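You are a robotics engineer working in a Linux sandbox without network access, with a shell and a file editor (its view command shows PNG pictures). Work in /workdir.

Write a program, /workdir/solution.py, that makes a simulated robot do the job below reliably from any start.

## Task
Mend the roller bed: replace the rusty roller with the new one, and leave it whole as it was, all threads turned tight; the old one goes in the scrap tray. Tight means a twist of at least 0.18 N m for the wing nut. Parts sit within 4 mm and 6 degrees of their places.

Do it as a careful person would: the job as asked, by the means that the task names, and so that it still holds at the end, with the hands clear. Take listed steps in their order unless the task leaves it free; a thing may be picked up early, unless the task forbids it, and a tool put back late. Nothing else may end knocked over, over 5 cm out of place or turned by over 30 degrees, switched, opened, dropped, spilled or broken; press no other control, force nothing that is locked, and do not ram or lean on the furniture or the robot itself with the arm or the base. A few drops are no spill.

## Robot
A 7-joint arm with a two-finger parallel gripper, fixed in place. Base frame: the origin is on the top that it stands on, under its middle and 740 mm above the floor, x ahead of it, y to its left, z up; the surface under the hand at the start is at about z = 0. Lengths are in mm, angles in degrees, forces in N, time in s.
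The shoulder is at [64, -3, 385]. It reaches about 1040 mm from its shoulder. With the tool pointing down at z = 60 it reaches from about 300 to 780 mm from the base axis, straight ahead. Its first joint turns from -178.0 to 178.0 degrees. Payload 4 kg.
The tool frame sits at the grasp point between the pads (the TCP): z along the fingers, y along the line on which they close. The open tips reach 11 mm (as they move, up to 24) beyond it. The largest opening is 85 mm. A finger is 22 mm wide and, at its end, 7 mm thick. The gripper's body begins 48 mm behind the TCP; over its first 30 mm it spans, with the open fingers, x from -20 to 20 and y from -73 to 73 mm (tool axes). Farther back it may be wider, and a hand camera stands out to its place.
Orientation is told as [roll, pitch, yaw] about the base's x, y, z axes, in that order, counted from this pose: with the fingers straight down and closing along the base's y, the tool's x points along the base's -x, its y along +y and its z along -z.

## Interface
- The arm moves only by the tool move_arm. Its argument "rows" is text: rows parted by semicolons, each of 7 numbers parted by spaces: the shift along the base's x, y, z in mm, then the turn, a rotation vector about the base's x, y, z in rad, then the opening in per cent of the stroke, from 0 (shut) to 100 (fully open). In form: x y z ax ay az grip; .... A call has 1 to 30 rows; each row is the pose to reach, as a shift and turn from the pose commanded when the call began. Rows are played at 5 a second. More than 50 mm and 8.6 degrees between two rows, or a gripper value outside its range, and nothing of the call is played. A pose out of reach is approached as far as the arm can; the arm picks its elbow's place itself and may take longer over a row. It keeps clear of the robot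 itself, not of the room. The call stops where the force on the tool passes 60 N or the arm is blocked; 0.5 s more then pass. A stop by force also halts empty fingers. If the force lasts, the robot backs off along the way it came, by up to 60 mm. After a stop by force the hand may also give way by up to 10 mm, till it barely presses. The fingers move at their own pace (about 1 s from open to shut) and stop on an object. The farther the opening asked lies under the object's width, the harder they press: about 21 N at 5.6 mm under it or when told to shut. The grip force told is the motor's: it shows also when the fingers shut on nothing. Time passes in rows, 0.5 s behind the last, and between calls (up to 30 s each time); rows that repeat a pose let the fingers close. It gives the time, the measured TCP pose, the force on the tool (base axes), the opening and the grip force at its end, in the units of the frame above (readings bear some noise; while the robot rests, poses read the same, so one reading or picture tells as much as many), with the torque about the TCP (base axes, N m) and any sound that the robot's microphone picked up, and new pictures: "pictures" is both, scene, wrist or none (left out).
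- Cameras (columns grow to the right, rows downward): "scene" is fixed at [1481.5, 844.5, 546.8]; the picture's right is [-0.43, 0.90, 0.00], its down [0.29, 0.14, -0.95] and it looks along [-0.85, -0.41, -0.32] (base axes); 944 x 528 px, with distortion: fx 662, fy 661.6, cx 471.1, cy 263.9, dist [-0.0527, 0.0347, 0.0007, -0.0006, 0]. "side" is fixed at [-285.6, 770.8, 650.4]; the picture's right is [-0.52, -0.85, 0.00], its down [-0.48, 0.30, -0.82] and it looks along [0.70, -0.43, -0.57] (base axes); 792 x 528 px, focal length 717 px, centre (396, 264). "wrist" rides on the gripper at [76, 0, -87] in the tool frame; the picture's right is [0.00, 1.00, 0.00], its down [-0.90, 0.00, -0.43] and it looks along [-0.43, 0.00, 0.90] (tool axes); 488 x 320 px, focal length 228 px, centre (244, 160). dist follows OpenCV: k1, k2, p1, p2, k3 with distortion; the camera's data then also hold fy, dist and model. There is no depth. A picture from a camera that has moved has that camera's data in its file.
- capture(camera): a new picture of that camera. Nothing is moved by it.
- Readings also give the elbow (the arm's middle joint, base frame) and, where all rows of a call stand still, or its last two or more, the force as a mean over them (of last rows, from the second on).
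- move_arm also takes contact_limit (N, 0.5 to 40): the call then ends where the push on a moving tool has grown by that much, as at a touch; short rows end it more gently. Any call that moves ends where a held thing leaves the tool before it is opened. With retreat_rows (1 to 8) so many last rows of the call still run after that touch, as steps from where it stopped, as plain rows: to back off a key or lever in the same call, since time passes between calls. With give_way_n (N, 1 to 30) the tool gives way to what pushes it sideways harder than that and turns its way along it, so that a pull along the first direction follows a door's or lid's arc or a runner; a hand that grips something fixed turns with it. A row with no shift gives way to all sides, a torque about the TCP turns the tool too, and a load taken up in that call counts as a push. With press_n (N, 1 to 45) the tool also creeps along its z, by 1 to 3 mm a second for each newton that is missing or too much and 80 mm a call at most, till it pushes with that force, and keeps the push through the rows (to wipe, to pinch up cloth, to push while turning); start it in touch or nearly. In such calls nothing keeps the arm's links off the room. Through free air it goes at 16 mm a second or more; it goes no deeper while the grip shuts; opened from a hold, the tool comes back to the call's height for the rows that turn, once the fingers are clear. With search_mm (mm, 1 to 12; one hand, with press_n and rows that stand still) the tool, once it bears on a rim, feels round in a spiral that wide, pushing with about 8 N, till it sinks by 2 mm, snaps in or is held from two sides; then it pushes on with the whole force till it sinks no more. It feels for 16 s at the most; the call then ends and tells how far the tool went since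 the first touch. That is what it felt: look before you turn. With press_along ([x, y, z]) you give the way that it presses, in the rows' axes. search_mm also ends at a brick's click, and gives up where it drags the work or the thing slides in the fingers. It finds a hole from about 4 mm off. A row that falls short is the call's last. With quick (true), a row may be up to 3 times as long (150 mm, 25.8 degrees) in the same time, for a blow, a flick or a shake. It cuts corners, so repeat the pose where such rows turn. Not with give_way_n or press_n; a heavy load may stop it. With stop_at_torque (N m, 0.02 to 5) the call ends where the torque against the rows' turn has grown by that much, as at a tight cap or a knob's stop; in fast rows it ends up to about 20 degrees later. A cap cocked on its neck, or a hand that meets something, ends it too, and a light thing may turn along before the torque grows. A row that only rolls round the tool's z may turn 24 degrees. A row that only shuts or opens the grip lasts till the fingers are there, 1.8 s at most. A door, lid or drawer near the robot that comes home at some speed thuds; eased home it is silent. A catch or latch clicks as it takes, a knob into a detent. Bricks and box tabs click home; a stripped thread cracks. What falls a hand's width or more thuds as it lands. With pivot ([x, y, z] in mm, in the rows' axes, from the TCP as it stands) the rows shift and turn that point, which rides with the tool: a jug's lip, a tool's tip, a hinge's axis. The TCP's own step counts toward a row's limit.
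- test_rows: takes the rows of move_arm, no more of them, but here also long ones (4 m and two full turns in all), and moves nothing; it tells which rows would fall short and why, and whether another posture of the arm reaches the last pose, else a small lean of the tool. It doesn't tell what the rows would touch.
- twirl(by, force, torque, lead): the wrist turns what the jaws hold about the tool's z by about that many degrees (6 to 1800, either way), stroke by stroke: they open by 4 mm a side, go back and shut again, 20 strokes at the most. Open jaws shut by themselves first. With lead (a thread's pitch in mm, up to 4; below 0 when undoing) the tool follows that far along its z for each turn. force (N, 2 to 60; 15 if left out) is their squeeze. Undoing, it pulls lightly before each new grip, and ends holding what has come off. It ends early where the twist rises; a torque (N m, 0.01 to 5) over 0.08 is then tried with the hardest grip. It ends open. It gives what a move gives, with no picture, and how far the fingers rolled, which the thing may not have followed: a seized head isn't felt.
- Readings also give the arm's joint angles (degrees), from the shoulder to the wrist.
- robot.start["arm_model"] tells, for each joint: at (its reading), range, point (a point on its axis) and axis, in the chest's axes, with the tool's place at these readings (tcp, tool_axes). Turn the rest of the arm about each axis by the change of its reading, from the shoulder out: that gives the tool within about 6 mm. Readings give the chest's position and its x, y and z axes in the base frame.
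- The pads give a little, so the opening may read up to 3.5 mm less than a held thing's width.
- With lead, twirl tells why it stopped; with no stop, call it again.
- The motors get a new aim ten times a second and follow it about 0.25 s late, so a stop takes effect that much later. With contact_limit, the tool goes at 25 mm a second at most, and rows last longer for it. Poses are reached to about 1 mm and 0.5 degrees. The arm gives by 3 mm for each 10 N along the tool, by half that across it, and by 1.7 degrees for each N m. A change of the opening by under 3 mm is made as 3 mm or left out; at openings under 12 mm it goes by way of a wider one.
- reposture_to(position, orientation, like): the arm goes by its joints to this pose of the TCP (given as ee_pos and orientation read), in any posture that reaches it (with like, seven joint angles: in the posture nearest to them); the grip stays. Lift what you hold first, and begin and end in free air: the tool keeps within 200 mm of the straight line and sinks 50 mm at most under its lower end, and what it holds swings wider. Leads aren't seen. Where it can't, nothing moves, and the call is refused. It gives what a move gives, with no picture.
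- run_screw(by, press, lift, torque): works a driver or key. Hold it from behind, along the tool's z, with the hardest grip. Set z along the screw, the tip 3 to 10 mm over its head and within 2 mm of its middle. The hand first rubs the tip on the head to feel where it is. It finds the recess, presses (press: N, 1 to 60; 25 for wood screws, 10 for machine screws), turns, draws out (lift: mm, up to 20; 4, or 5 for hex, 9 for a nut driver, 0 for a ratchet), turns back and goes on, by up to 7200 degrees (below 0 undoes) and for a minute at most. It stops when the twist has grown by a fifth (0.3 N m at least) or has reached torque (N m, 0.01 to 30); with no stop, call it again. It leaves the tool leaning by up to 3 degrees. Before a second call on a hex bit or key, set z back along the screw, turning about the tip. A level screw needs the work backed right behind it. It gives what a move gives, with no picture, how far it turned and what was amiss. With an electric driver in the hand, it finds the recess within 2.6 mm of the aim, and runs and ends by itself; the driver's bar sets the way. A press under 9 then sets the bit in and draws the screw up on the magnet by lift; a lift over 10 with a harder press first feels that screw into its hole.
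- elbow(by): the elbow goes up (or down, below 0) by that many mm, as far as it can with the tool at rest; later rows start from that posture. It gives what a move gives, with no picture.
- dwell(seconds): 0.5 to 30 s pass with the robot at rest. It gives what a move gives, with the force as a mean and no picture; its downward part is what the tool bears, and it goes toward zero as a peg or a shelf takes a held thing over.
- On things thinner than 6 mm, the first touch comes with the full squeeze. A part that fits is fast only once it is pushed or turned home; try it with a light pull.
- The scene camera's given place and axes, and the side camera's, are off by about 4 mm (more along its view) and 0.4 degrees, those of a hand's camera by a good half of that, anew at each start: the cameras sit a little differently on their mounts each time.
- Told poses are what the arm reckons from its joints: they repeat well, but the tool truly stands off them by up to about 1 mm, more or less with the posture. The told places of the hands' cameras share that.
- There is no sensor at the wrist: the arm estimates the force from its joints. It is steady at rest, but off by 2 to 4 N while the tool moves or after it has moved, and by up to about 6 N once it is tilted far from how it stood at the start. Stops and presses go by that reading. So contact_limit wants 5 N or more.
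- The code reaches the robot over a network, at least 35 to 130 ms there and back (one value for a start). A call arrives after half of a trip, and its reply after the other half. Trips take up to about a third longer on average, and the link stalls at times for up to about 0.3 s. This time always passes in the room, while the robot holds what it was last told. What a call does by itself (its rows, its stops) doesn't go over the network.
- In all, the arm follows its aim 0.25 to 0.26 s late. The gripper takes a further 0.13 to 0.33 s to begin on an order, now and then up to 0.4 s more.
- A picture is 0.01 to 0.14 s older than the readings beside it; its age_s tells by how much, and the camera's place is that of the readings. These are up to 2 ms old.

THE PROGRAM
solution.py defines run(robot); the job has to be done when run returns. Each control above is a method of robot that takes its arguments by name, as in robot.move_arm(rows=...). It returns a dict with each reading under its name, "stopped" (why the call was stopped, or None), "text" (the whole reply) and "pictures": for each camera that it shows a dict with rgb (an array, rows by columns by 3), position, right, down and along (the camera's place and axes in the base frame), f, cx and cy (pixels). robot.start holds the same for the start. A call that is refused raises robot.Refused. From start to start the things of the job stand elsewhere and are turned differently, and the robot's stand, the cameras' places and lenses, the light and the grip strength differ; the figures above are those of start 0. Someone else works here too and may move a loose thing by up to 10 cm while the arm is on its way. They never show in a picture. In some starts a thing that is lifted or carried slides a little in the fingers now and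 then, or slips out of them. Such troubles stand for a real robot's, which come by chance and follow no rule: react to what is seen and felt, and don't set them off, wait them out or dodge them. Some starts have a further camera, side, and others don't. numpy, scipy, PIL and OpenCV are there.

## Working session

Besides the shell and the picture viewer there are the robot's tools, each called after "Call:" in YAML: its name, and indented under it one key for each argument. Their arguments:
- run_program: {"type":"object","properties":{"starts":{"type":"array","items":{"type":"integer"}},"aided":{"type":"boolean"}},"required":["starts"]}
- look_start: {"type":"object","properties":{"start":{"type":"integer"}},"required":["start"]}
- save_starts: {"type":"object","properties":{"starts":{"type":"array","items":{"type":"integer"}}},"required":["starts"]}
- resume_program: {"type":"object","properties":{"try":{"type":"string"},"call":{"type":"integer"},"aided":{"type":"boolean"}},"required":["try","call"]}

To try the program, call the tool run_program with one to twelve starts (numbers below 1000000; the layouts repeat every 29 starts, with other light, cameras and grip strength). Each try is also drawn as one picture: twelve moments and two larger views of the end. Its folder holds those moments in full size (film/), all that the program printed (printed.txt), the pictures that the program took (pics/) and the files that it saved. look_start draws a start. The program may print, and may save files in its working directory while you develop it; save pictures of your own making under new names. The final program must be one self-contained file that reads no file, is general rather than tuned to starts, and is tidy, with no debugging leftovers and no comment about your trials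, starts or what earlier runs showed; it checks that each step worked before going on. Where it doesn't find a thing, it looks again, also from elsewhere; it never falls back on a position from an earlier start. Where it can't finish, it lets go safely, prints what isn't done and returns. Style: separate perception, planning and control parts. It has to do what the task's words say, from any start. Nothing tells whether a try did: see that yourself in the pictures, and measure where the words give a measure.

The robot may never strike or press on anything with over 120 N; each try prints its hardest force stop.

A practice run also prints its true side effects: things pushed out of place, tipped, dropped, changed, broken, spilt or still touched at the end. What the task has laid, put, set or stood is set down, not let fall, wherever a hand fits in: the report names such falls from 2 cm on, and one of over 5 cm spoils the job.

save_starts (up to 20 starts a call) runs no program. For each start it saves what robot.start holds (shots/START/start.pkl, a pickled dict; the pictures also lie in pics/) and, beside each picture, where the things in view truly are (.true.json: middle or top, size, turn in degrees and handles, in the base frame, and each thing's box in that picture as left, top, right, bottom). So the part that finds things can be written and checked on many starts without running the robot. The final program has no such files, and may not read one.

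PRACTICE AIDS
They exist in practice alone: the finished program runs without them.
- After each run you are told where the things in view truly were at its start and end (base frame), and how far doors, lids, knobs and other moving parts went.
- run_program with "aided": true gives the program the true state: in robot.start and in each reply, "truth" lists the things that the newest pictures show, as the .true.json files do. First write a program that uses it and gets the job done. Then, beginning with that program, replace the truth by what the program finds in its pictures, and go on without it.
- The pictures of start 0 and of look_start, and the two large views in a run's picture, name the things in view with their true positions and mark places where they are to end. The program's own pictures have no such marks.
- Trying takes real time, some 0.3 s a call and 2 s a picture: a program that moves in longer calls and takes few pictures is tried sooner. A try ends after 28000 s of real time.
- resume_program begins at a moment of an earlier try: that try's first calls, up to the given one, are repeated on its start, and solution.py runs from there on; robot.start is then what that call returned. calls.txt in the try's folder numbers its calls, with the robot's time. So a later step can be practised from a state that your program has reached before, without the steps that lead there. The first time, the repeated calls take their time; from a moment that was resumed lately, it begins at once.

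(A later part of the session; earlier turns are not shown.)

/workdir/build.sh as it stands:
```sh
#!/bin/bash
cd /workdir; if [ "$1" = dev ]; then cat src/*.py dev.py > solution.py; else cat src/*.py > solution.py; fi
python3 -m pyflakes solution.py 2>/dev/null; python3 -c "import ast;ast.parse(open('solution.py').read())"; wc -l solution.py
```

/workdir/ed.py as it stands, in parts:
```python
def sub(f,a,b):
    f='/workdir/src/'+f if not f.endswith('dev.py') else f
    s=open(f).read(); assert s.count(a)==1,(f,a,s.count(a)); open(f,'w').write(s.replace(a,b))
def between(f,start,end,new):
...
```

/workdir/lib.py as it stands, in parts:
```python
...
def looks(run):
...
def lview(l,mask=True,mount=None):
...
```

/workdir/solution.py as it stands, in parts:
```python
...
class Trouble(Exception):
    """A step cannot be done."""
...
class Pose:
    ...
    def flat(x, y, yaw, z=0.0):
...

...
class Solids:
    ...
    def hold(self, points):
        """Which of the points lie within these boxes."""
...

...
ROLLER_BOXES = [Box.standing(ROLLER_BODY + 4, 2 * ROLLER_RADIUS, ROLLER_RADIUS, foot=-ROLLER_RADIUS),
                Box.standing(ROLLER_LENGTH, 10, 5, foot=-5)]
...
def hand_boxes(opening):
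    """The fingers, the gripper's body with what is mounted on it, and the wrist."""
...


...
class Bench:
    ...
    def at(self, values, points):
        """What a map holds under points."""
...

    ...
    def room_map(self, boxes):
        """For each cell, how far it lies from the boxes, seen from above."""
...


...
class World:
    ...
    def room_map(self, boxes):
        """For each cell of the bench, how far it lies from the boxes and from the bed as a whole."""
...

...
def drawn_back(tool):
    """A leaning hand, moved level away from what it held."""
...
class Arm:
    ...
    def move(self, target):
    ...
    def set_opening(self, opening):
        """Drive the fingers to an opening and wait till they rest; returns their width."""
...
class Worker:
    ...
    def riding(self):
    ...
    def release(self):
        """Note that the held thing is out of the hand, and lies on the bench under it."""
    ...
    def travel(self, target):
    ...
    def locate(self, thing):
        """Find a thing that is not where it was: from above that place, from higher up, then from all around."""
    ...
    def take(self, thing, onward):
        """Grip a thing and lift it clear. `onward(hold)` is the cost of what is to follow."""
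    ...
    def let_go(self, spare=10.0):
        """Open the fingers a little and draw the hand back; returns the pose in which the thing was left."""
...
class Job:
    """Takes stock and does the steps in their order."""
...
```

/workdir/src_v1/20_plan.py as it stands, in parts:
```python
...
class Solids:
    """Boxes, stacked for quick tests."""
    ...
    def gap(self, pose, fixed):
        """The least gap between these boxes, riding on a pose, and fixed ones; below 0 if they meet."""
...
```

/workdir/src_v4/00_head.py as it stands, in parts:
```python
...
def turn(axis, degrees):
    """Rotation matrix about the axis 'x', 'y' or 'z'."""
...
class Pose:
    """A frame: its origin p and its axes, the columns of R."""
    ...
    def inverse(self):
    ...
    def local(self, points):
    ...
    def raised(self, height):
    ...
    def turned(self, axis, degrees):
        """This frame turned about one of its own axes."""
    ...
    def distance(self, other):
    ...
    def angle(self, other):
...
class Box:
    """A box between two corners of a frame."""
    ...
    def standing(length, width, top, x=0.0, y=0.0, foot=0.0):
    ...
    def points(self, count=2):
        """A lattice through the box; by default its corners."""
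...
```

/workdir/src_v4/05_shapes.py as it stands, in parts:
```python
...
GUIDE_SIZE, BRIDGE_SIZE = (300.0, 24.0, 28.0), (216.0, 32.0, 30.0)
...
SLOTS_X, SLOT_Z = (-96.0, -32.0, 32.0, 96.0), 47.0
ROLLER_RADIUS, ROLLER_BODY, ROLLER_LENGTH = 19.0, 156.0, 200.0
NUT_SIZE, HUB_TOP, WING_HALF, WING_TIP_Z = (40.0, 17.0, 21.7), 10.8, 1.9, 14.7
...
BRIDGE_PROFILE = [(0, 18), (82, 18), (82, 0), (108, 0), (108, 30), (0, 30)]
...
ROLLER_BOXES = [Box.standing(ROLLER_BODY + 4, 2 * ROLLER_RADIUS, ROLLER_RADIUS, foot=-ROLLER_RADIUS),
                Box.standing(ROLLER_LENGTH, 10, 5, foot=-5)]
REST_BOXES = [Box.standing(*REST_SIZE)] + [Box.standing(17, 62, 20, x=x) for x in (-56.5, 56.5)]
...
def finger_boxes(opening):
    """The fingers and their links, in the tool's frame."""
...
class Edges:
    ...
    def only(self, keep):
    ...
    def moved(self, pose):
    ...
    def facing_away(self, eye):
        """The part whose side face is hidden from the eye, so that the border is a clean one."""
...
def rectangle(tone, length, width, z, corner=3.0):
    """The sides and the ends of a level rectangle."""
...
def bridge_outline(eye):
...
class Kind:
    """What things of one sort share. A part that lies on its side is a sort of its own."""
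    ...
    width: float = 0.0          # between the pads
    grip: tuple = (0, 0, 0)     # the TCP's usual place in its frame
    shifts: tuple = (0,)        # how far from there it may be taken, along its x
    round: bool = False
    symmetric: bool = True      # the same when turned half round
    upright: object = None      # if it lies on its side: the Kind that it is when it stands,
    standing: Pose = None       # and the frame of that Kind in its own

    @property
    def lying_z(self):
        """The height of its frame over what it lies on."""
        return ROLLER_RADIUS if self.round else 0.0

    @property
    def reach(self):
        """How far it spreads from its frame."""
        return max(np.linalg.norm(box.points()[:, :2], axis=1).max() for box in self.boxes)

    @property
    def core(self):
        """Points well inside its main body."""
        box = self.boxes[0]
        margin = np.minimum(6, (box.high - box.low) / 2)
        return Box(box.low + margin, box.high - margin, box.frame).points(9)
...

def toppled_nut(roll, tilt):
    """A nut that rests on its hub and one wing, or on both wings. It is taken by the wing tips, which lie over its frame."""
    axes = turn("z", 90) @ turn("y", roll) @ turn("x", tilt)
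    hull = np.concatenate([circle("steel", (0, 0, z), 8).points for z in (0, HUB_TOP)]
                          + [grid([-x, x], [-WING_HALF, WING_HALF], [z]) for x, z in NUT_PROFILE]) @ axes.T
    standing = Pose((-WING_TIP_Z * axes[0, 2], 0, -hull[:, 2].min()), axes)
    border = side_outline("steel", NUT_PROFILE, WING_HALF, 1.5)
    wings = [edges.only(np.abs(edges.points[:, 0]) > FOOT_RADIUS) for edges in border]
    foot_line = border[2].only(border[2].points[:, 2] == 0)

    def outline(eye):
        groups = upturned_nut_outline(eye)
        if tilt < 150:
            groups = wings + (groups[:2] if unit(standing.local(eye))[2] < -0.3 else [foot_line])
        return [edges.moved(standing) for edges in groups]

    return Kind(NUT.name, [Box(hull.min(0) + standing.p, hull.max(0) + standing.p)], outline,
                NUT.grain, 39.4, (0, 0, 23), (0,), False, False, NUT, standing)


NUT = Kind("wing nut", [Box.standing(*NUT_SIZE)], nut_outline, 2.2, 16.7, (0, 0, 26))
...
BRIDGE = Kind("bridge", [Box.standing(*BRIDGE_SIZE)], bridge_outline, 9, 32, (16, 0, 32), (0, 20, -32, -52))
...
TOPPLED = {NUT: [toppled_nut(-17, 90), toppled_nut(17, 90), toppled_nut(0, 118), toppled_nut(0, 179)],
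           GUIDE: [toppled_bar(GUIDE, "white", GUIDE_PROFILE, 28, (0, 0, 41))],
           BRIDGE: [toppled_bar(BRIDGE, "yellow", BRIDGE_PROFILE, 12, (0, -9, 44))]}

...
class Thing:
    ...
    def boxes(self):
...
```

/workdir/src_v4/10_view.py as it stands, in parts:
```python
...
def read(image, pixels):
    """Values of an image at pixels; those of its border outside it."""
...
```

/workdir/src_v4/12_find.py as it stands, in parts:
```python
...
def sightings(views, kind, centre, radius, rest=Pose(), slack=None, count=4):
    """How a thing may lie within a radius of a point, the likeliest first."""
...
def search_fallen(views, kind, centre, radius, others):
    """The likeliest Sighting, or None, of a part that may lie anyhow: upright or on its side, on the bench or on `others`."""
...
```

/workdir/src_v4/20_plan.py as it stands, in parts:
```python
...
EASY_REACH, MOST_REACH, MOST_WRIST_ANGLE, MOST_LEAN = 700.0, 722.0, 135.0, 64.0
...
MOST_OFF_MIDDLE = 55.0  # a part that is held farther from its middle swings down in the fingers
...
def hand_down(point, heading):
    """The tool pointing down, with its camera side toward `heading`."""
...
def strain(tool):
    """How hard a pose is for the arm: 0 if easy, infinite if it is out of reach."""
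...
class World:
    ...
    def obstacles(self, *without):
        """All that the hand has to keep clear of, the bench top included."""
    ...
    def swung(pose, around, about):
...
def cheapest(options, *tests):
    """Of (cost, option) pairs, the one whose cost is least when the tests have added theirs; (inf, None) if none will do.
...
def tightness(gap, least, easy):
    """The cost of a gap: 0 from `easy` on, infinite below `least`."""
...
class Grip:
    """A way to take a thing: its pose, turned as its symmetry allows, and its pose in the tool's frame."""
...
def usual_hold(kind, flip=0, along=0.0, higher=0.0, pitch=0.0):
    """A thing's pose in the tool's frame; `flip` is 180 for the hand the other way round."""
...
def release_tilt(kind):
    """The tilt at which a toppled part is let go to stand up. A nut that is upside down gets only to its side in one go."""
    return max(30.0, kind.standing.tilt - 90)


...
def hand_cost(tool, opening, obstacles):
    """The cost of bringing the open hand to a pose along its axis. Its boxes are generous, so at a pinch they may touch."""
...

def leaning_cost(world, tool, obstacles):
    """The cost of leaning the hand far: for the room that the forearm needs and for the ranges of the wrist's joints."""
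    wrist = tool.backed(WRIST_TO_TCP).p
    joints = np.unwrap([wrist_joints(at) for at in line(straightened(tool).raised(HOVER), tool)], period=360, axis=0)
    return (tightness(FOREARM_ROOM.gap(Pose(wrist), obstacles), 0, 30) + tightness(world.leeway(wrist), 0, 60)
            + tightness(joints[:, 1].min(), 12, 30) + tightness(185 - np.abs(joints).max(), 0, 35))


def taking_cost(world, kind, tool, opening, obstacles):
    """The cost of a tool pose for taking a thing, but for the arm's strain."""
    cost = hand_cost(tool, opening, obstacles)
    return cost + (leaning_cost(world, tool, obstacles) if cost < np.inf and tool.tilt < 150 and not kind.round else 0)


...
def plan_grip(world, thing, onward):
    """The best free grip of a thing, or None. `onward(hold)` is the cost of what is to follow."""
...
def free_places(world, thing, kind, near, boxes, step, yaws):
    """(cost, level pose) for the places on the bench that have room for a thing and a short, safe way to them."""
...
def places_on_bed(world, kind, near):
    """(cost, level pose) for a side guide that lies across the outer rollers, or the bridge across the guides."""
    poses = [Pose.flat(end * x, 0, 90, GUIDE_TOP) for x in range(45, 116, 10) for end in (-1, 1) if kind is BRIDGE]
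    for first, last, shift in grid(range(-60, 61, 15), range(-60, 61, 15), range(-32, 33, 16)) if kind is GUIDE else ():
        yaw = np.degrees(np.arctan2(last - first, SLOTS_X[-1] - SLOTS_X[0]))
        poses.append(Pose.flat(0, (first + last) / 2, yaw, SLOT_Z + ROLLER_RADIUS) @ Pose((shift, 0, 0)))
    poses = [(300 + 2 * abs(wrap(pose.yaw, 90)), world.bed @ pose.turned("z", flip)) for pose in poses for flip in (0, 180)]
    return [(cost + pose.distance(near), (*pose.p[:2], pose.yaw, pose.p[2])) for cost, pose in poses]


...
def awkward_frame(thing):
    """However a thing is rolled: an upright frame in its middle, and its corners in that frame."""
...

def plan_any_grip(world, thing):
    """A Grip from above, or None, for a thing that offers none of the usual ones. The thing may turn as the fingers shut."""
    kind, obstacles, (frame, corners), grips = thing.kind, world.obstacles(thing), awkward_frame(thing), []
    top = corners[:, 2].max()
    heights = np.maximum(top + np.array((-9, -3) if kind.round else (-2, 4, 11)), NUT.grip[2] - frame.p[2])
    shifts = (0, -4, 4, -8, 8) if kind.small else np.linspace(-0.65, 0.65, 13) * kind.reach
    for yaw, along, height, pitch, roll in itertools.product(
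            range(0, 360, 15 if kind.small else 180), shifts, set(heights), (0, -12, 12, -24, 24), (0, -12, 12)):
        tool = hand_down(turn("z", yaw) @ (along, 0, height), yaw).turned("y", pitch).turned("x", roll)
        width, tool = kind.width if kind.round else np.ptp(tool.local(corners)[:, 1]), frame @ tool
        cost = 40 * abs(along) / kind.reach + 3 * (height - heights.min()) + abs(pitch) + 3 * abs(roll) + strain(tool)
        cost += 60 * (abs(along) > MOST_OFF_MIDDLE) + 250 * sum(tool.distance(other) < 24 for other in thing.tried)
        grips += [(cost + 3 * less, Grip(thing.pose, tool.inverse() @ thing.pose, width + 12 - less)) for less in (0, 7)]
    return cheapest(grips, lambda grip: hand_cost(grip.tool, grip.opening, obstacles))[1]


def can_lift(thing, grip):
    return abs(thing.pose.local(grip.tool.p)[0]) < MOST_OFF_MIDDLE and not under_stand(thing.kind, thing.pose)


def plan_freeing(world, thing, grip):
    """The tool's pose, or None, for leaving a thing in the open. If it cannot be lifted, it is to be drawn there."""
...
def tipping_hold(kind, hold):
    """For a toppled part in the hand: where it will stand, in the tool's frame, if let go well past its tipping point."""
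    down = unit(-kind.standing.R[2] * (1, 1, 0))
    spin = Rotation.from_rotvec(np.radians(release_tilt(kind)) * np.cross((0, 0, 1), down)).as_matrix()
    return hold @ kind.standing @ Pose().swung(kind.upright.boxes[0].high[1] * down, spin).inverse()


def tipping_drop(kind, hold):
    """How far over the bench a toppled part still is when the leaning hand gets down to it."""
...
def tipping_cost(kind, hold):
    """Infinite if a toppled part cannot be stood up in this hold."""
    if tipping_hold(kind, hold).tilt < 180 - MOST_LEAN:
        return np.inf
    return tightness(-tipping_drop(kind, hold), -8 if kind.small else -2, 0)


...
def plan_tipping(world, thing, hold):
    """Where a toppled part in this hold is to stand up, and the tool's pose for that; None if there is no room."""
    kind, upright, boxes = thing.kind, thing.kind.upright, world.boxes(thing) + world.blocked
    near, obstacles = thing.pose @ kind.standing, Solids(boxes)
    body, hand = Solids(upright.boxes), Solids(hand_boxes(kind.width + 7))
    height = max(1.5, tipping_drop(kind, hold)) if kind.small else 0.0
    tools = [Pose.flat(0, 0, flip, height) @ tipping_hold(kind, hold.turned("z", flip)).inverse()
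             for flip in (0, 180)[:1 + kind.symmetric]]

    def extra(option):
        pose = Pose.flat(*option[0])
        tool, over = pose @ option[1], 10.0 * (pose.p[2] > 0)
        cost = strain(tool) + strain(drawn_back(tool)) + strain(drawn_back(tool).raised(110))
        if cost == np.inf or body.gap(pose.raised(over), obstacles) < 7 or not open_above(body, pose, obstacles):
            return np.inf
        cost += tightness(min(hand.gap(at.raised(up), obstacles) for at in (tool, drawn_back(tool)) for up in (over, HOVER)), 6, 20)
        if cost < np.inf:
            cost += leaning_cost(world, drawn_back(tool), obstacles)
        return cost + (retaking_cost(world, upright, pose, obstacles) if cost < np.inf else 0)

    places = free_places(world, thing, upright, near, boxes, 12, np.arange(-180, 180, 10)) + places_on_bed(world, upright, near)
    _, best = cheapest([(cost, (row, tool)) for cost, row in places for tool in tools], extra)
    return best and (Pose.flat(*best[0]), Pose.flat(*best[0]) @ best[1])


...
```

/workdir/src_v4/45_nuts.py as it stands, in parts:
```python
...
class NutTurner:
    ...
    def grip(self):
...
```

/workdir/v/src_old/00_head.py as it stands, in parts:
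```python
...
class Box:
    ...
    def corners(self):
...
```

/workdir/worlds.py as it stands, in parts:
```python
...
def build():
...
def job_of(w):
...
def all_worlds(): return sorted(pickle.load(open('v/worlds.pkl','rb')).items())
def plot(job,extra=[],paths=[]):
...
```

View /workdir/v/a.png

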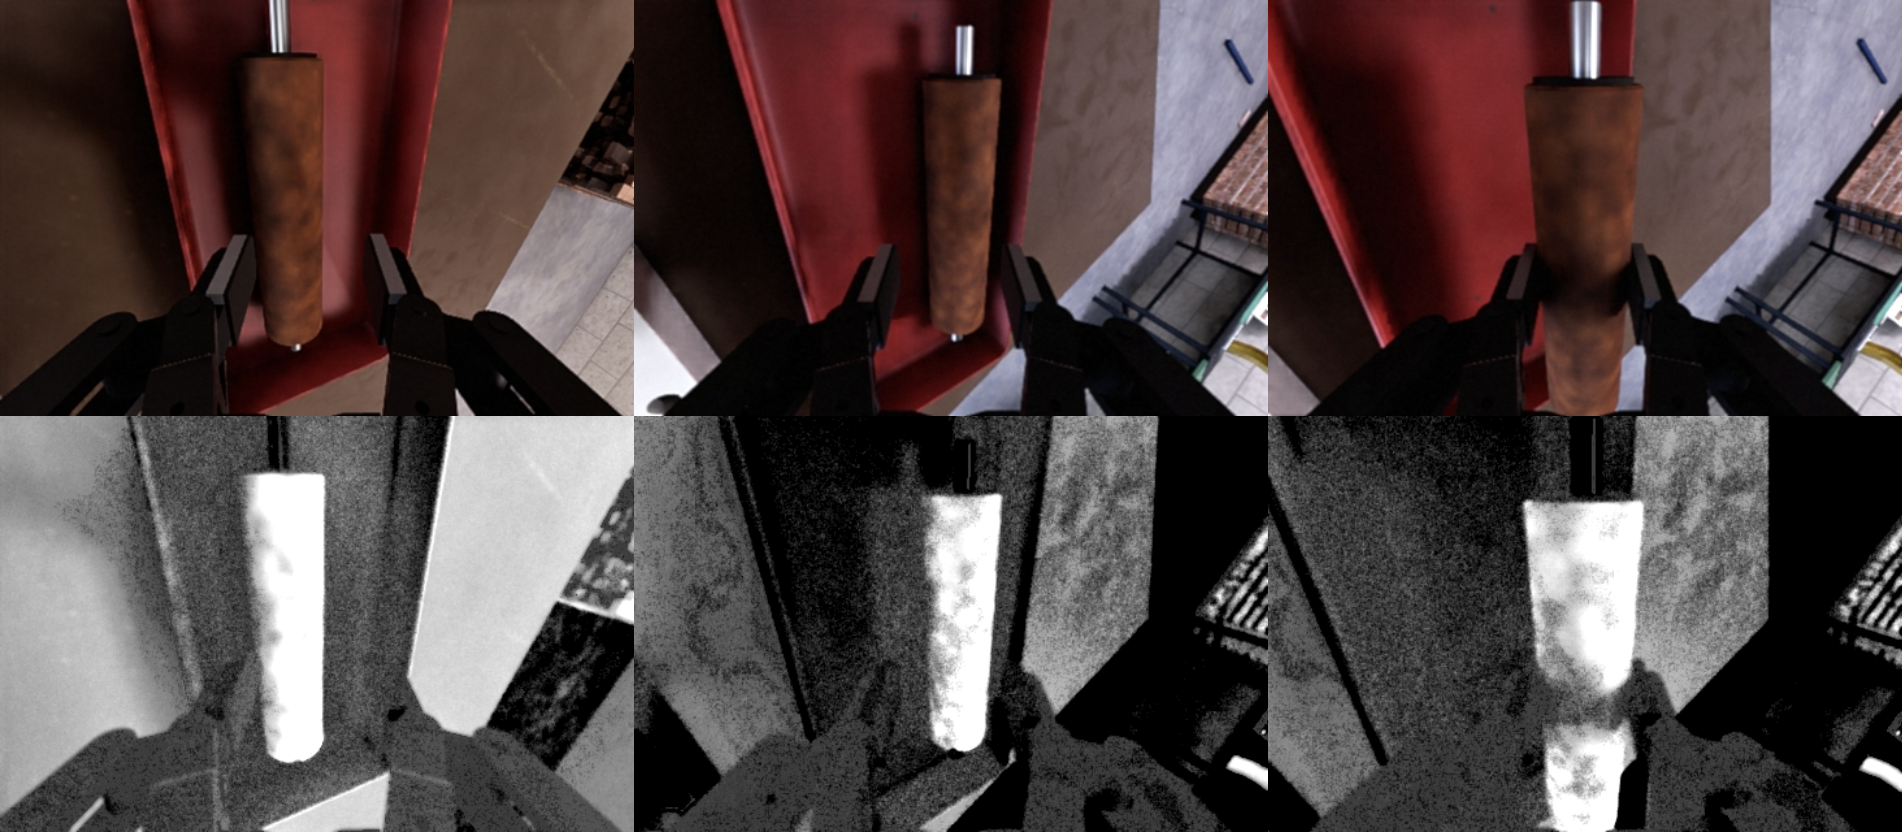

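```bash
cd /workdir && cat > /tmp/e.py <<'E'
from ed import *
sub('05_shapes.py','''def toppled_nut(roll, tilt):''','''def upturned_bridge():
    """The bridge with its feet up. It is taken by its plate."""
    (foot_x, foot_height), (sides, ends) = BRIDGE_PROFILE[1], rectangle("yellow", *BRIDGE_SIZE)
    plate = sides.only(np.abs(sides.points[:, 0]) < foot_x - 4).moved(Pose((0, 0, -foot_height)))
    feet = sides.only(np.abs(sides.points[:, 0]) > foot_x + 2)

    def outline(eye):
        return [edges.facing_away(eye) for edges in (plate, feet)] + bridge_outline(eye)[1:]

    return Kind(BRIDGE.name, BRIDGE.boxes, outline, BRIDGE.grain, BRIDGE.width, (0, 0, 26), (0, 15, -15, 30),
                upright=BRIDGE, standing=Pose((0, 0, BRIDGE_SIZE[2]), turn("x", 179.9)))


def toppled_nut(roll, tilt):''')
sub('05_shapes.py','''12, (0, -9, 44))]}''','''12, (0, -9, 44)), upturned_bridge()]}''')
sub('05_shapes.py','''ROLLER_RADIUS, ROLLER_BODY, ROLLER_LENGTH = 19.0, 156.0, 200.0''','''ROLLER_RADIUS, ROLLER_BODY, ROLLER_LENGTH, AXLE_WIDTH = 19.0, 156.0, 200.0, 10.0''')
sub('05_shapes.py','''Box.standing(ROLLER_LENGTH, 10, 5, foot=-5)]''','''Box.standing(ROLLER_LENGTH, AXLE_WIDTH, AXLE_WIDTH / 2, foot=-AXLE_WIDTH / 2)]''')
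sub('05_shapes.py','''    @property
    def small(self):
        return self.reach < 40
''','''    @property
    def small(self):
        return self.reach < 40

    @property
    def upturned(self):
        return bool(self.upright) and self.standing.tilt > 150
''')
sub('20_plan.py','''    """The tilt at which a toppled part is let go to stand up. A nut that is upside down gets only to its side in one go."""
    return max(30.0, kind.standing.tilt - 90)''','''    """The tilt at which a toppled part is let go to stand up. One that is upside down gets only to its side in one go."""
    return max(30.0, kind.standing.tilt - (90 if kind.small else MOST_LEAN - 1))''')
sub('20_plan.py','''def leaning_cost(world, tool, obstacles):''','''def pinching_cost(tool, width, obstacles):
    """Infinite if the fingers would catch something else as they shut on a thing of this width."""
    return tightness(Solids(finger_boxes(width)).gap(tool, obstacles), -2.5, -2.5)


def leaning_cost(world, tool, obstacles):''')
sub('20_plan.py','''    cost = hand_cost(tool, opening, obstacles)
    return cost + (leaning_cost''','''    cost = pinching_cost(tool, kind.width, obstacles) or hand_cost(tool, opening, obstacles)
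    return cost + (leaning_cost''')
between('20_plan.py','def plan_any_grip(world, thing):','def can_lift','''def plan_any_grip(world, thing):
    """A Grip from above, or None, for a thing that offers none of the usual ones. The thing may turn as the fingers shut."""
    kind, obstacles, (frame, corners), grips = thing.kind, world.obstacles(thing), awkward_frame(thing), []
    top = corners[:, 2].max()
    heights = np.maximum(top + np.array((-9, -3) if kind.round else (-2, 4, 11)), NUT.grip[2] - frame.p[2])
    shifts = (0, -4, 4, -8, 8) if kind.small else np.linspace(-0.65, 0.65, 13) * kind.reach
    spots = [(along, height, kind.round and kind.width) for along in shifts for height in set(heights)]
    spots += [(end * (ROLLER_BODY / 2 + 16), heights[1], AXLE_WIDTH) for end in (-1, 1) if kind.round]
    for yaw, (along, height, width), pitch, roll in itertools.product(
            range(0, 360, 15 if kind.small else 180), spots, (0, -12, 12, -24, 24), (0, -12, 12)):
        tool = hand_down(turn("z", yaw) @ (along, 0, height), yaw).turned("y", pitch).turned("x", roll)
        width, tool = width or np.ptp(tool.local(corners)[:, 1]), frame @ tool
        cost = 40 * abs(along) / kind.reach + 3 * (height - heights.min()) + abs(pitch) + 3 * abs(roll) + strain(tool)
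        cost += 60 * (abs(along) > MOST_OFF_MIDDLE) + 250 * sum(tool.distance(other) < 24 for other in thing.tried)
        grips += [(cost + 3 * less, (Grip(thing.pose, tool.inverse() @ thing.pose, width + 12 - less), width)) for less in (0, 7)]
    _, best = cheapest(grips, lambda option: pinching_cost(option[0].tool, option[1], obstacles),
                       lambda option: hand_cost(option[0].tool, option[0].opening, obstacles))
    return best and best[0]


''')
sub('20_plan.py','for x in range(45, 116, 10)','for x in range(55, 106, 10)')
sub('20_plan.py','''    return hold @ kind.standing @ Pose().swung(kind.upright.boxes[0].high[1] * down, spin).inverse()''','''    _, half_width, height = kind.upright.boxes[0].high
    return hold @ kind.standing @ Pose().swung(half_width * down, spin).raised(max(0.0, -height * spin[2, 2])).inverse()''')
sub('20_plan.py','-8 if kind.small else -2, 0)','-8 if kind.small or kind.upturned else -2, 0)')
sub('20_plan.py','''    places = free_places(world, thing, upright, near, boxes, 12, np.arange(-180, 180, 10)) + places_on_bed(world, upright, near)
''','''    places = places_on_bed(world, upright, near)
    if kind.small or not kind.upturned:     # the upturned bridge is held so low that a finger has to pass under it
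        places += free_places(world, thing, upright, near, boxes, 12, np.arange(-180, 180, 10))
''')
E
PYTHONPATH=. python3 /tmp/e.py; cat > t45.py <<'E'
from lib import *
L=looks('048_start130')
up=TOPPLED[BRIDGE][1]; print(tipping_drop(up,usual_hold(up)), tipping_cost(up,usual_hold(up)), 180-tipping_hold(up,usual_hold(up)).tilt)
far=Solids([Box.standing(1,1,1,x=5000)])
def rep(run,ns,c,r):
    L=looks(run); V=[lview(L[n]) for n in ns]
    for k in [BRIDGE]+TOPPLED[BRIDGE]:
        s=sightings(V,k,np.array(c),r); print('   ',k.standing and round(k.standing.tilt),[round(x.quality,2) for x in s][:2],end='')
    s=search_fallen(V,BRIDGE,np.array(c),r,far); print(' ->',s.kind.standing and round(s.kind.standing.tilt),round(s.quality,2),s.pose.p.round(1))
rep('048_start130',[414],(60,375,0),170); rep('048_start130',[421,423,414],(60,375,0),60)
import re
for f in sorted(glob.glob('runs/0[34]*/log.txt')):
    s=open(f).read()
    for m in list(re.finditer(r'> locate bridge #(\d+)\n\s*= (TOPPLED)? ?\[([^\]]*)\].*tilt (\d+)\n.*#(\d+)',s))[:2]:
        run=f.split('/')[1]; L=looks(run); ns=[n for n in L if int(m[1])<n<=int(m[5])]
        print(run,'true',m[4],end=''); rep(run,ns[-2:]+ns[-3:-2],np.array(m[3].split(),float)*(1,1,0),60)
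E
python3 t45.py
```

```text
6.861923243738879 27.447692974955515 63.0000000000002
    None [0.63, 0.36]    90 [0.76, 0.55]    180 [0.93, 0.37] -> 180 0.93 [6.100e+01 3.751e+02 1.000e-01]
    None [0.77, 0.23]    90 [0.58, 0.38]    180 [0.96, 0.38] -> 180 0.96 [6.050e+01 3.747e+02 3.000e-01]
038_start41 true 0    None [0.87, 0.36]    90 [0.73, 0.58]    180 [0.63, 0.26] -> None 0.87 [3.702e+02 1.926e+02 2.000e-01]
038_start41 true 0    None [0.88, 0.35]    90 [0.74, 0.58]    180 [0.63, 0.26] -> None 0.88 [3.749e+02 1.926e+02 2.000e-01]
038_start44 true 0    None [0.8, 0.35]    90 [0.46, 0.38]    180 [0.61, 0.23] -> None 0.8 [-159.5  204.3    0.7]
038_start44 true 0    None [0.91, 0.34]    90 [0.48, 0.39]    180 [0.73, 0.25] -> None 0.91 [-163.9  208.3    0.7]
038_start45 true 0    None [0.75, 0.36]    90 [0.57, 0.5]    180 [0.61, 0.25] -> None 0.75 [308.6 236.4   0.8]
040_start56 true 0    None [1.0, 0.36]    90 [0.74, 0.6]    180 [0.62, 0.23] -> None 1.0 [9.020e+01 3.046e+02 3.000e-01]
047_start122 true 0    None [0.18, 0.15]    90 [0.42, 0.4]    180 [0.15, 0.15] -> None 0.87 [305.3 404.9  81.5]
048_start127 true 1    None [0.2, 0.17]    90 [0.15, 0.14]    180 [0.17, 0.15] -> None 0.8 [299.  406.8  63.6]
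048_start130 true 180    None [0.78, 0.23]    90 [0.58, 0.38]    180 [0.96, 0.38] -> 180 0.96 [6.050e+01 3.747e+02 3.000e-01]
048_start130 true 180    None [0.16, 0.15]    90 [0.33, 0.31]    180 [0.18, 0.17] -> 180 0.79 [303.3 405.1  82.9]
048_start133 true 0    None [0.72, 0.35]    90 [0.65, 0.56]    180 [0.57, 0.28] -> None 0.72 [138.3 539.3   0.7]
```

```bash
cd /workdir && cat > dev_flip.py <<'E'

# ---- turn the bridge feet up; lay the roller against the tray (development) ----
_R = np.random.default_rng(); _steps = Job.steps
def _steps2(self):
    S = _steps(self); w, arm, world = self.worker, self.arm, self.world
    def toss(th):
        w.take(th, lambda hold: 0.0)
        edge, room, obs = world.bench.edge, world.bench.room_map(world.boxes(th)), world.obstacles(th)
        for _ in range(20000):
            p = world.bed(_R.uniform((-400, -200, 0), (400, 200, 0)))
            if world.bench.at(edge, p[None])[0] < 70 or world.bench.at(room, p[None])[0] < 25: continue
            up = Pose.flat(p[0], p[1], _R.uniform(0, 360)) @ w.hold.inverse()
            t = up.turned('x', _R.choice([-1, 1]) * 52)
            if th.kind.upright and (t @ w.hold @ th.kind.standing).tilt < 100: continue
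            body = hand_boxes(arm.width + 16) + moved(th.kind.boxes, w.hold)
            t = t.raised(3 - min(b.points()[:, 2].min() for b in moved(body, t)))
            if strain(t) + strain(t.raised(70)) + strain(up.raised(110)) < np.inf and Solids(body).gap(t, obs) > 2 and Solids(body).gap(t.raised(50), obs) > 10 and leaning_cost(world, t, obs) < 30 and Solids(th.kind.boxes).gap(up @ w.hold, Solids(world.boxes(th))) > 15: break
        else: raise Trouble('no toss place')
        w.travel(t); arm.set_opening(arm.width + 10); w.release(); arm.move(drawn_back(t)); arm.move(arm.aim.raised(70))
        th.lost = True; _S['ev'].append('TOSS')
    def flip(th):
        toss(th); w.locate(th)
        if th.kind.upright and not th.kind.upturned: toss(th)
    def wall(th):
        w.take(th, lambda hold: 0.0); obs = world.obstacles(th)
        for x, side, f in itertools.product((0, -40, 40, -80, 80), (1, -1), (0, 180)):
            pose = self.tray.pose @ Pose.flat(x, side * 86, f, 19); t = (pose @ w.hold.inverse()).raised(36)
            if strain(t) < np.inf and strain(t.raised(45)) < np.inf and Solids(w.riding()).gap(t, obs) > 0 and Solids(ROLLER_BOXES).gap(pose, Solids(world.boxes(th))) > 0 and world.bench.at(world.bench.edge, pose.p[None])[0] > 50: break
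        else: raise Trouble('no wall place')
        w.travel(t.raised(45)); arm.move(t); w.let_go(); th.lost = True; _S['ev'].append('WALL')
    return S[:3] + [('flip', self.bridge, flip), ('again', self.bridge, self.remove)] * FLIPS + (S[3:5] + [('wall', self.rusty, wall)] + S[5:6]) * WALL
Job.steps = _steps2
E
cat > flip.sh <<'E'
#!/bin/bash
./build.sh dev >/dev/null; echo "FLIPS, WALL = $1, $2" >> solution.py; cat dev_flip.py >> solution.py
E
chmod +x flip.sh; ./flip.sh 1 1
```

```text
(no output)
```

Call:
run_program:
  starts: [130,131,128,132]
  aided: true

```text
start 130: the program ran to its end; ended at 454 s after 230 calls; force stops 0; side effects: none; picture: runs/049_start130/film.png
truly, at the start (base frame, mm): roller middle [236.0, 335.0, 47.0], turned 45.0 degrees; roller middle [281.0, 380.0, 47.0], turned 45.0 degrees; new roller middle [125.0, 253.0, 27.0], turned 45.0 degrees; roller middle [372.0, 471.0, 47.0], turned 45.0 degrees; side guide middle [371.0, 336.0, 68.0], turned 45.0 degrees; side guide middle [237.0, 470.0, 68.0], turned 45.0 degrees; gauge bridge middle [304.0, 403.0, 97.0], turned 45.0 degrees; wing nut middle [371.0, 336.0, 123.0], turned 45.0 degrees; wing nut middle [237.0, 470.0, 123.0], turned 45.0 degrees; rusty roller middle [327.0, 426.0, 47.0], turned 45.0 degrees; bed scrap top [496.0, 731.0, 4.0], turned 72.0 degrees; leaflet middle [-3.0, 588.0, 133.0], turned 47.0 degrees
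truly, at the end (base frame, mm): roller middle [236.0, 335.0, 47.0], turned 45.0 degrees; roller middle [281.0, 380.0, 47.0], turned 45.0 degrees; new roller middle [125.0, 253.0, 27.0], turned 45.0 degrees; roller middle [372.0, 471.0, 47.0], turned 45.0 degrees; side guide middle [371.0, 336.0, 68.0], turned 45.0 degrees; side guide middle [237.0, 470.0, 68.0], turned 45.0 degrees; gauge bridge middle [-39.0, 332.0, 15.0], turned 120.0 degrees; wing nut middle [359.0, 253.0, 11.0], turned 138.0 degrees; wing nut middle [264.0, 684.0, 11.0], turned 129.0 degrees; rusty roller middle [327.0, 426.0, 47.0], turned 45.0 degrees; bed scrap top [496.0, 731.0, 4.0], turned 72.0 degrees; leaflet middle [-3.0, 588.0, 133.0], turned 47.0 degrees
Stopped: no toss place. Not done: flip; again; take off a side guide; take off a side guide; wall; lay the rusty roller in the scrap tray.
back #228 calls 231 t 454.4

start 131: the program ran to its end; ended at 456 s after 265 calls; force stops 0; side effects: none; picture: runs/049_start131/film.png
truly, at the start (base frame, mm): roller middle [201.0, 300.0, 47.0], turned 45.0 degrees; roller middle [246.0, 345.0, 47.0], turned 45.0 degrees; new roller middle [66.0, 435.0, 19.0], turned -23.0 degrees; roller middle [336.0, 436.0, 47.0], turned 45.0 degrees; side guide middle [336.0, 301.0, 68.0], turned 45.0 degrees; side guide middle [201.0, 435.0, 68.0], turned 45.0 degrees; gauge bridge middle [269.0, 368.0, 97.0], turned 45.0 degrees; wing nut middle [336.0, 301.0, 123.0], turned 45.0 degrees; wing nut middle [201.0, 435.0, 123.0], turned 45.0 degrees; rusty roller middle [291.0, 390.0, 47.0], turned 45.0 degrees; bed scrap top [414.0, 637.0, 4.0], turned 28.0 degrees; leaflet middle [35.0, 671.0, 133.0], turned 45.0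 degrees
truly, at the end (base frame, mm): roller middle [201.0, 300.0, 47.0], turned 45.0 degrees; roller middle [246.0, 345.0, 47.0], turned 45.0 degrees; new roller middle [66.0, 435.0, 19.0], turned -23.0 degrees; roller middle [336.0, 436.0, 47.0], turned 45.0 degrees; side guide middle [336.0, 301.0, 68.0], turned 45.0 degrees; side guide middle [202.0, 435.0, 68.0], turned 45.0 degrees; gauge bridge middle [-123.0, 298.0, 15.0], turned 75.0 degrees; wing nut middle [325.0, 216.0, 11.0], turned 115.0 degrees; wing nut middle [125.0, 576.0, 11.0], turned 45.0 degrees; rusty roller middle [291.0, 390.0, 47.0], turned 45.0 degrees; bed scrap top [414.0, 637.0, 4.0], turned 28.0 degrees; leaflet middle [35.0, 671.0, 133.0], turned 45.0 degrees
Stopped: no toss place. Not done: flip; again; take off a side guide; take off a side guide; wall; lay the rusty roller in the scrap tray.
DROP bridge is no #219 z54; back #219; locate bridge #221; back #263 calls 266 t 455.7

start 128: the program ran to its end; ended at 462 s after 247 calls; force stops 0; side effects: none; picture: runs/049_start128/film.png
truly, at the start (base frame, mm): roller middle [454.0, 70.0, 47.0], turned 0.0 degrees; roller middle [518.0, 70.0, 47.0], turned 0.0 degrees; new roller middle [374.0, 157.0, 19.0], turned 15.0 degrees; roller middle [646.0, 70.0, 47.0], turned 0.0 degrees; side guide middle [550.0, -25.0, 68.0], turned 0.0 degrees; side guide middle [550.0, 165.0, 68.0], turned 0.0 degrees; gauge bridge middle [550.0, 70.0, 97.0], turned 0.0 degrees; wing nut middle [550.0, -25.0, 123.0], turned 0.0 degrees; wing nut middle [550.0, 165.0, 123.0], turned 0.0 degrees; rusty roller middle [582.0, 70.0, 47.0], turned 0.0 degrees; bed scrap top [795.0, 95.0, 4.0], turned -1.0 degrees
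truly, at the end (base frame, mm): roller middle [454.0, 70.0, 47.0], turned 0.0 degrees; roller middle [518.0, 70.0, 47.0], turned 0.0 degrees; new roller middle [374.0, 157.0, 19.0], turned 15.0 degrees; roller middle [646.0, 70.0, 47.0], turned 0.0 degrees; side guide middle [550.0, -25.0, 68.0], turned 0.0 degrees; side guide middle [550.0, 165.0, 68.0], turned 0.0 degrees; gauge bridge middle [206.0, 278.0, 15.0], turned -23.0 degrees; wing nut middle [350.0, -50.0, 11.0], turned -33.0 degrees; wing nut middle [406.0, 254.0, 11.0], turned 0.0 degrees; rusty roller middle [582.0, 70.0, 47.0], turned 0.0 degrees; bed scrap top [795.0, 95.0, 4.0], turned -1.0 degrees
Stopped: no toss place. Not done: flip; again; take off a side guide; take off a side guide; wall; lay the rusty roller in the scrap tray.
back #245 calls 248 t 462.3

start 132: the program ran to its end; ended at 561 s after 319 calls; force stops 0; side effects: none; picture: runs/049_start132/film.png
truly, at the start (base frame, mm): roller middle [655.0, -117.0, 47.0], turned 135.0 degrees; roller middle [610.0, -72.0, 47.0], turned 135.0 degrees; new roller middle [737.0, -228.0, 27.0], turned 135.0 degrees; roller middle [519.0, 19.0, 47.0], turned 135.0 degrees; side guide middle [654.0, 18.0, 68.0], turned 135.0 degrees; side guide middle [520.0, -116.0, 68.0], turned 135.0 degrees; gauge bridge middle [587.0, -49.0, 97.0], turned 135.0 degrees; wing nut middle [654.0, 18.0, 123.0], turned 135.0 degrees; wing nut middle [520.0, -116.0, 123.0], turned 135.0 degrees; rusty roller middle [564.0, -27.0, 47.0], turned 135.0 degrees; bed scrap top [340.0, 127.0, 4.0], turned 124.0 degrees; leaflet middle [432.0, -290.0, 133.0], turned 144.0 degrees
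truly, at the end (base frame, mm): roller middle [655.0, -117.0, 47.0], turned 135.0 degrees; roller middle [610.0, -72.0, 47.0], turned 135.0 degrees; new roller middle [737.0, -228.0, 27.0], turned 135.0 degrees; roller middle [519.0, 19.0, 47.0], turned 135.0 degrees; side guide middle [450.0, 71.0, 14.0], turned -135.0 degrees; side guide middle [259.0, -41.0, 14.0], turned -143.0 degrees; gauge bridge middle [291.0, 279.0, 15.0], turned 135.0 degrees; wing nut middle [738.0, -1.0, 11.0], turned -134.0 degrees; wing nut middle [434.0, -123.0, 11.0], turned -123.0 degrees; rusty roller middle [292.0, 201.0, 19.0], turned 123.0 degrees; bed scrap top [340.0, 127.0, 4.0], turned 124.0 degrees; scrap tray middle [340.0, 127.0, 20.0], turned 124.0 degrees
Stopped: the hand cannot get at the rusty roller. Not done: lay the rusty roller in the scrap tray.
TOSS; locate bridge #223; WALL; locate rusty roller #308; get_free rusty roller #317; back #317 calls 320 t 560.6
```

```bash
cd /workdir && cat t40.py | head -30; sed -n 1,40p worlds.py | cut -c1-220; tail -12 runs/049_start132/log.txt | cut -c1-160
```

```text
from worlds import *
job=job_of(dict(all_worlds())[103]); w=job.world
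job.nuts.sort(key=lambda n:-n.seat.p[0])
job.nuts[0].pose=Pose.flat(731,38.6,75); job.nuts[1].pose=Pose.flat(435,-113,-135); job.bridge.pose=Pose.flat(291,278,-135)
g=job.guides[0]; g.pose=Pose((412.4,-152.3,7.9),Rotation.from_euler('xyz',[57.1,-.1,147.5],degrees=True).as_matrix())
t0=time.time(); print(plan_grip(w,g,lambda h:0)); grip=plan_any_grip(w,g); print(time.time()-t0)
print(grip.tool.p,grip.tool.tilt,grip.opening,grip.hold.p,hand_cost(grip.tool,grip.opening,w.obstacles(g)))
e=plan_freeing(w,g,grip); print(e and (job.frame.local(e.p),job.frame.local(grip.tool.p),e.angle(grip.tool),can_lift(g,grip)),time.time()-t0)
from lib import *
import re,sys
np.set_printoptions(precision=0,suppress=True,linewidth=200)
KINDS={k.name:k for k in (LEAFLET,TRAY,NEW_ROLLER,REST)}
def build():
    W=pickle.load(open('v/worlds.pkl','rb')) if os.path.exists('v/worlds.pkl') else {}
    for d in sorted(glob.glob('runs/0[2-9]*_start*/looks.pkl'))[::-1]:
        run=d.split('/')[1]; s=int(run.split('start')[1])
        if s in W or run<'025': continue
        log=open('runs/%s/log.txt'%run).read(); m=re.search(r'> remove wing nut #(\d+)',log)
        if not m or 'mount' not in log: continue
        f=lambda t:np.array([float(v) for v in t.split()])
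        P=lambda m:Pose(f(m[0]),Rotation.from_euler('xyz',f(m[1]),degrees=True).as_matrix())
        L=looks(run); ns=[n for n in sorted(L) if n<=int(m.group(1))]
        bed=P(re.search(r'= \[([^\]]*)\]\[([^\]]*)\] mount',log).groups())
        vs=[lview(L[n],mount=L[ns[-1]]['mount']) for n in ns[1:6]]
        th={}
        for k in list(KINDS)+['rusty roller']:
            m=re.search(r'    %s \[([^\]]*)\]\[([^\]]*)\] ->'%k,log)
            if m: p=P(m.groups()); th[k]=(p.p,p.R)
        W[s]=dict(bed=(bed.p,bed.R),things=th,bare=Bench(vs,bed).bare,run=run)
    pickle.dump(W,open('v/worlds.pkl','wb'))
def job_of(w):
    job=Job.__new__(Job); job.world=World(); bed=Pose(*w['bed'])
    import lib
    lib.find_rusty_slot=lambda v,b:32.0*np.sign(b.local(w['things']['rusty roller'][0])[0])
    job.find_around_bed=lambda v,k,needed:Thing(k,Pose(*w['things'][k.name])) if k.name in w['things'] else None
    job.take_stock(None,bed)
    b=Bench.__new__(Bench); b.corner=bed.p[:2]-b.REACH; b.bare=w['bare']; b.top=np.zeros(b.bare.shape,np.uint8)
    cv2.fillConvexPoly(b.top,cv2.convexHull(np.concatenate(blobs(b.bare,300)).astype(np.int32)),1)
    b.edge=b.distance_map(b.top); job.world.bench=b
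    job.frame=bed if bed.local(job.tray.pose.p)[0]>0 else bed.turned('z',180)
    return job
def all_worlds(): return sorted(pickle.load(open('v/worlds.pkl','rb')).items())
def plot(job,extra=[],paths=[]):
    w=job.world; X,Y=np.meshgrid(np.arange(-560,560,2),np.arange(500,-260,-2)); P=job.frame(np.stack([X,Y,0*X],-1))
    im=np.full((380,560,3),255,np.uint8); c=w.bench.cells(P)
    im[read(w.bench.top,c)>0]=(225,225,225); im[read(w.bench.bare.astype(np.uint8),c)>0]=(200,235,200)
    f=lambda P:((job.frame.local(P)[:,:2]*(1,-1)+(560,500))/2).astype(np.int32)
    cv2.line(im,(0,350),(560,350),(0,0,0))
  inspect #301 True q0.98 [-4.   0.9  9.4][  -0.6   -0.3 -179.9] ERR [ 0.4 -0.4  0.1] yaw -0.2 tilt 1
  > lift  #301
    inspect #303 True q0.94 [-3.9  0.8  9.1][   0.3   -0.3 -179.9] ERR [ 1.  -0.3  0.5] yaw -0.3 tilt 1
> let_go  #306
> locate rusty roller #308
  =  [292.1 201.1  17.6][   0.    -0.1 -147.9] ERR [ 0.1  0.1 -1.4] yaw -0.9 tilt 8
> scrap rusty roller #317
  > take rusty roller #317
    > get_free rusty roller #317
    ! Trouble('the hand cannot get at the rusty roller')
  ! Trouble('the hand cannot get at the rusty roller')
> back_off  #317
```

```bash
cd /workdir && cat > t46.py <<'E'
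from worlds import *
build()
job=job_of(dict(all_worlds())[132]); w=job.world
job.nuts[0].pose=Pose.flat(738,-1,-134); job.nuts[1].pose=Pose.flat(434,-123,-123); job.bridge.pose=Pose.flat(291,279,-135)
job.guides[0].pose=Pose.flat(450,71,-135); job.guides[1].pose=Pose.flat(259,-41,-143)
g=job.rusty; g.pose=Pose.flat(292.1,201.1,-147.9,17.6)
t0=time.time(); print(plan_grip(w,g,lambda h:0)); grip=plan_any_grip(w,g); print(time.time()-t0,grip)
o=w.obstacles(g)
for end in (-1,1):
  for yaw in (0,180):
    for roll in (0,-12,12):
        t=g.pose@hand_down((end*94,0,16),yaw).turned('x',roll); print(end,yaw,roll,strain(t),Solids(finger_boxes(10)).gap(t,o),Solids(hand_boxes(15)).gap(t,o))
if grip:
    print(g.pose.local(grip.tool.p),grip.tool.tilt,grip.opening,hand_cost(grip.tool,grip.opening,w.obstacles(g)))
    e=plan_freeing(w,g,grip); print(e and (job.frame.local(e.p),job.frame.local(grip.tool.p),e.angle(grip.tool),can_lift(g,grip)),time.time()-t0)
cv2.imwrite('v/a.png',plot(job))
E
python3 t46.py
```

```text
None
1.068274736404419 Grip(pose=<lib.Pose object at 0x7f293e276930>, hold=<lib.Pose object at 0x7f2940485fd0>, opening=15.0)
-1 0 0 inf 1.8176039475506869 -0.6815393648882093
-1 0 -12 inf -0.5088084126096053 -3.0088084126095875
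-1 0 12 inf 0.1324078987157744 -2.312123136236247
-1 180 0 0.0 1.817603947550686 -0.6815393648882102
-1 180 -12 0.0 0.13240789871577263 -2.3121231362362487
-1 180 12 0.0 -0.5088084126096053 -3.0088084126095875
1 0 0 inf 6.738870229430894 4.239726916991991
1 0 -12 inf 2.080450758193777 1.6938383324962167
1 0 12 inf 5.053674180595975 2.6091431456439533
1 180 0 inf 6.7388702294309075 4.23972691699199
1 180 -12 inf 5.053674180595973 2.6091431456439516
1 180 12 inf 2.080450758193777 1.6938383324962167
[94.  0. 16.] 167.99999999999997 15.0 4.193376097785524
(array([395.,  33.,  35.]), array([407., 125.,  34.]), 10.00000000000001, np.False_) 1.4918417930603027
```

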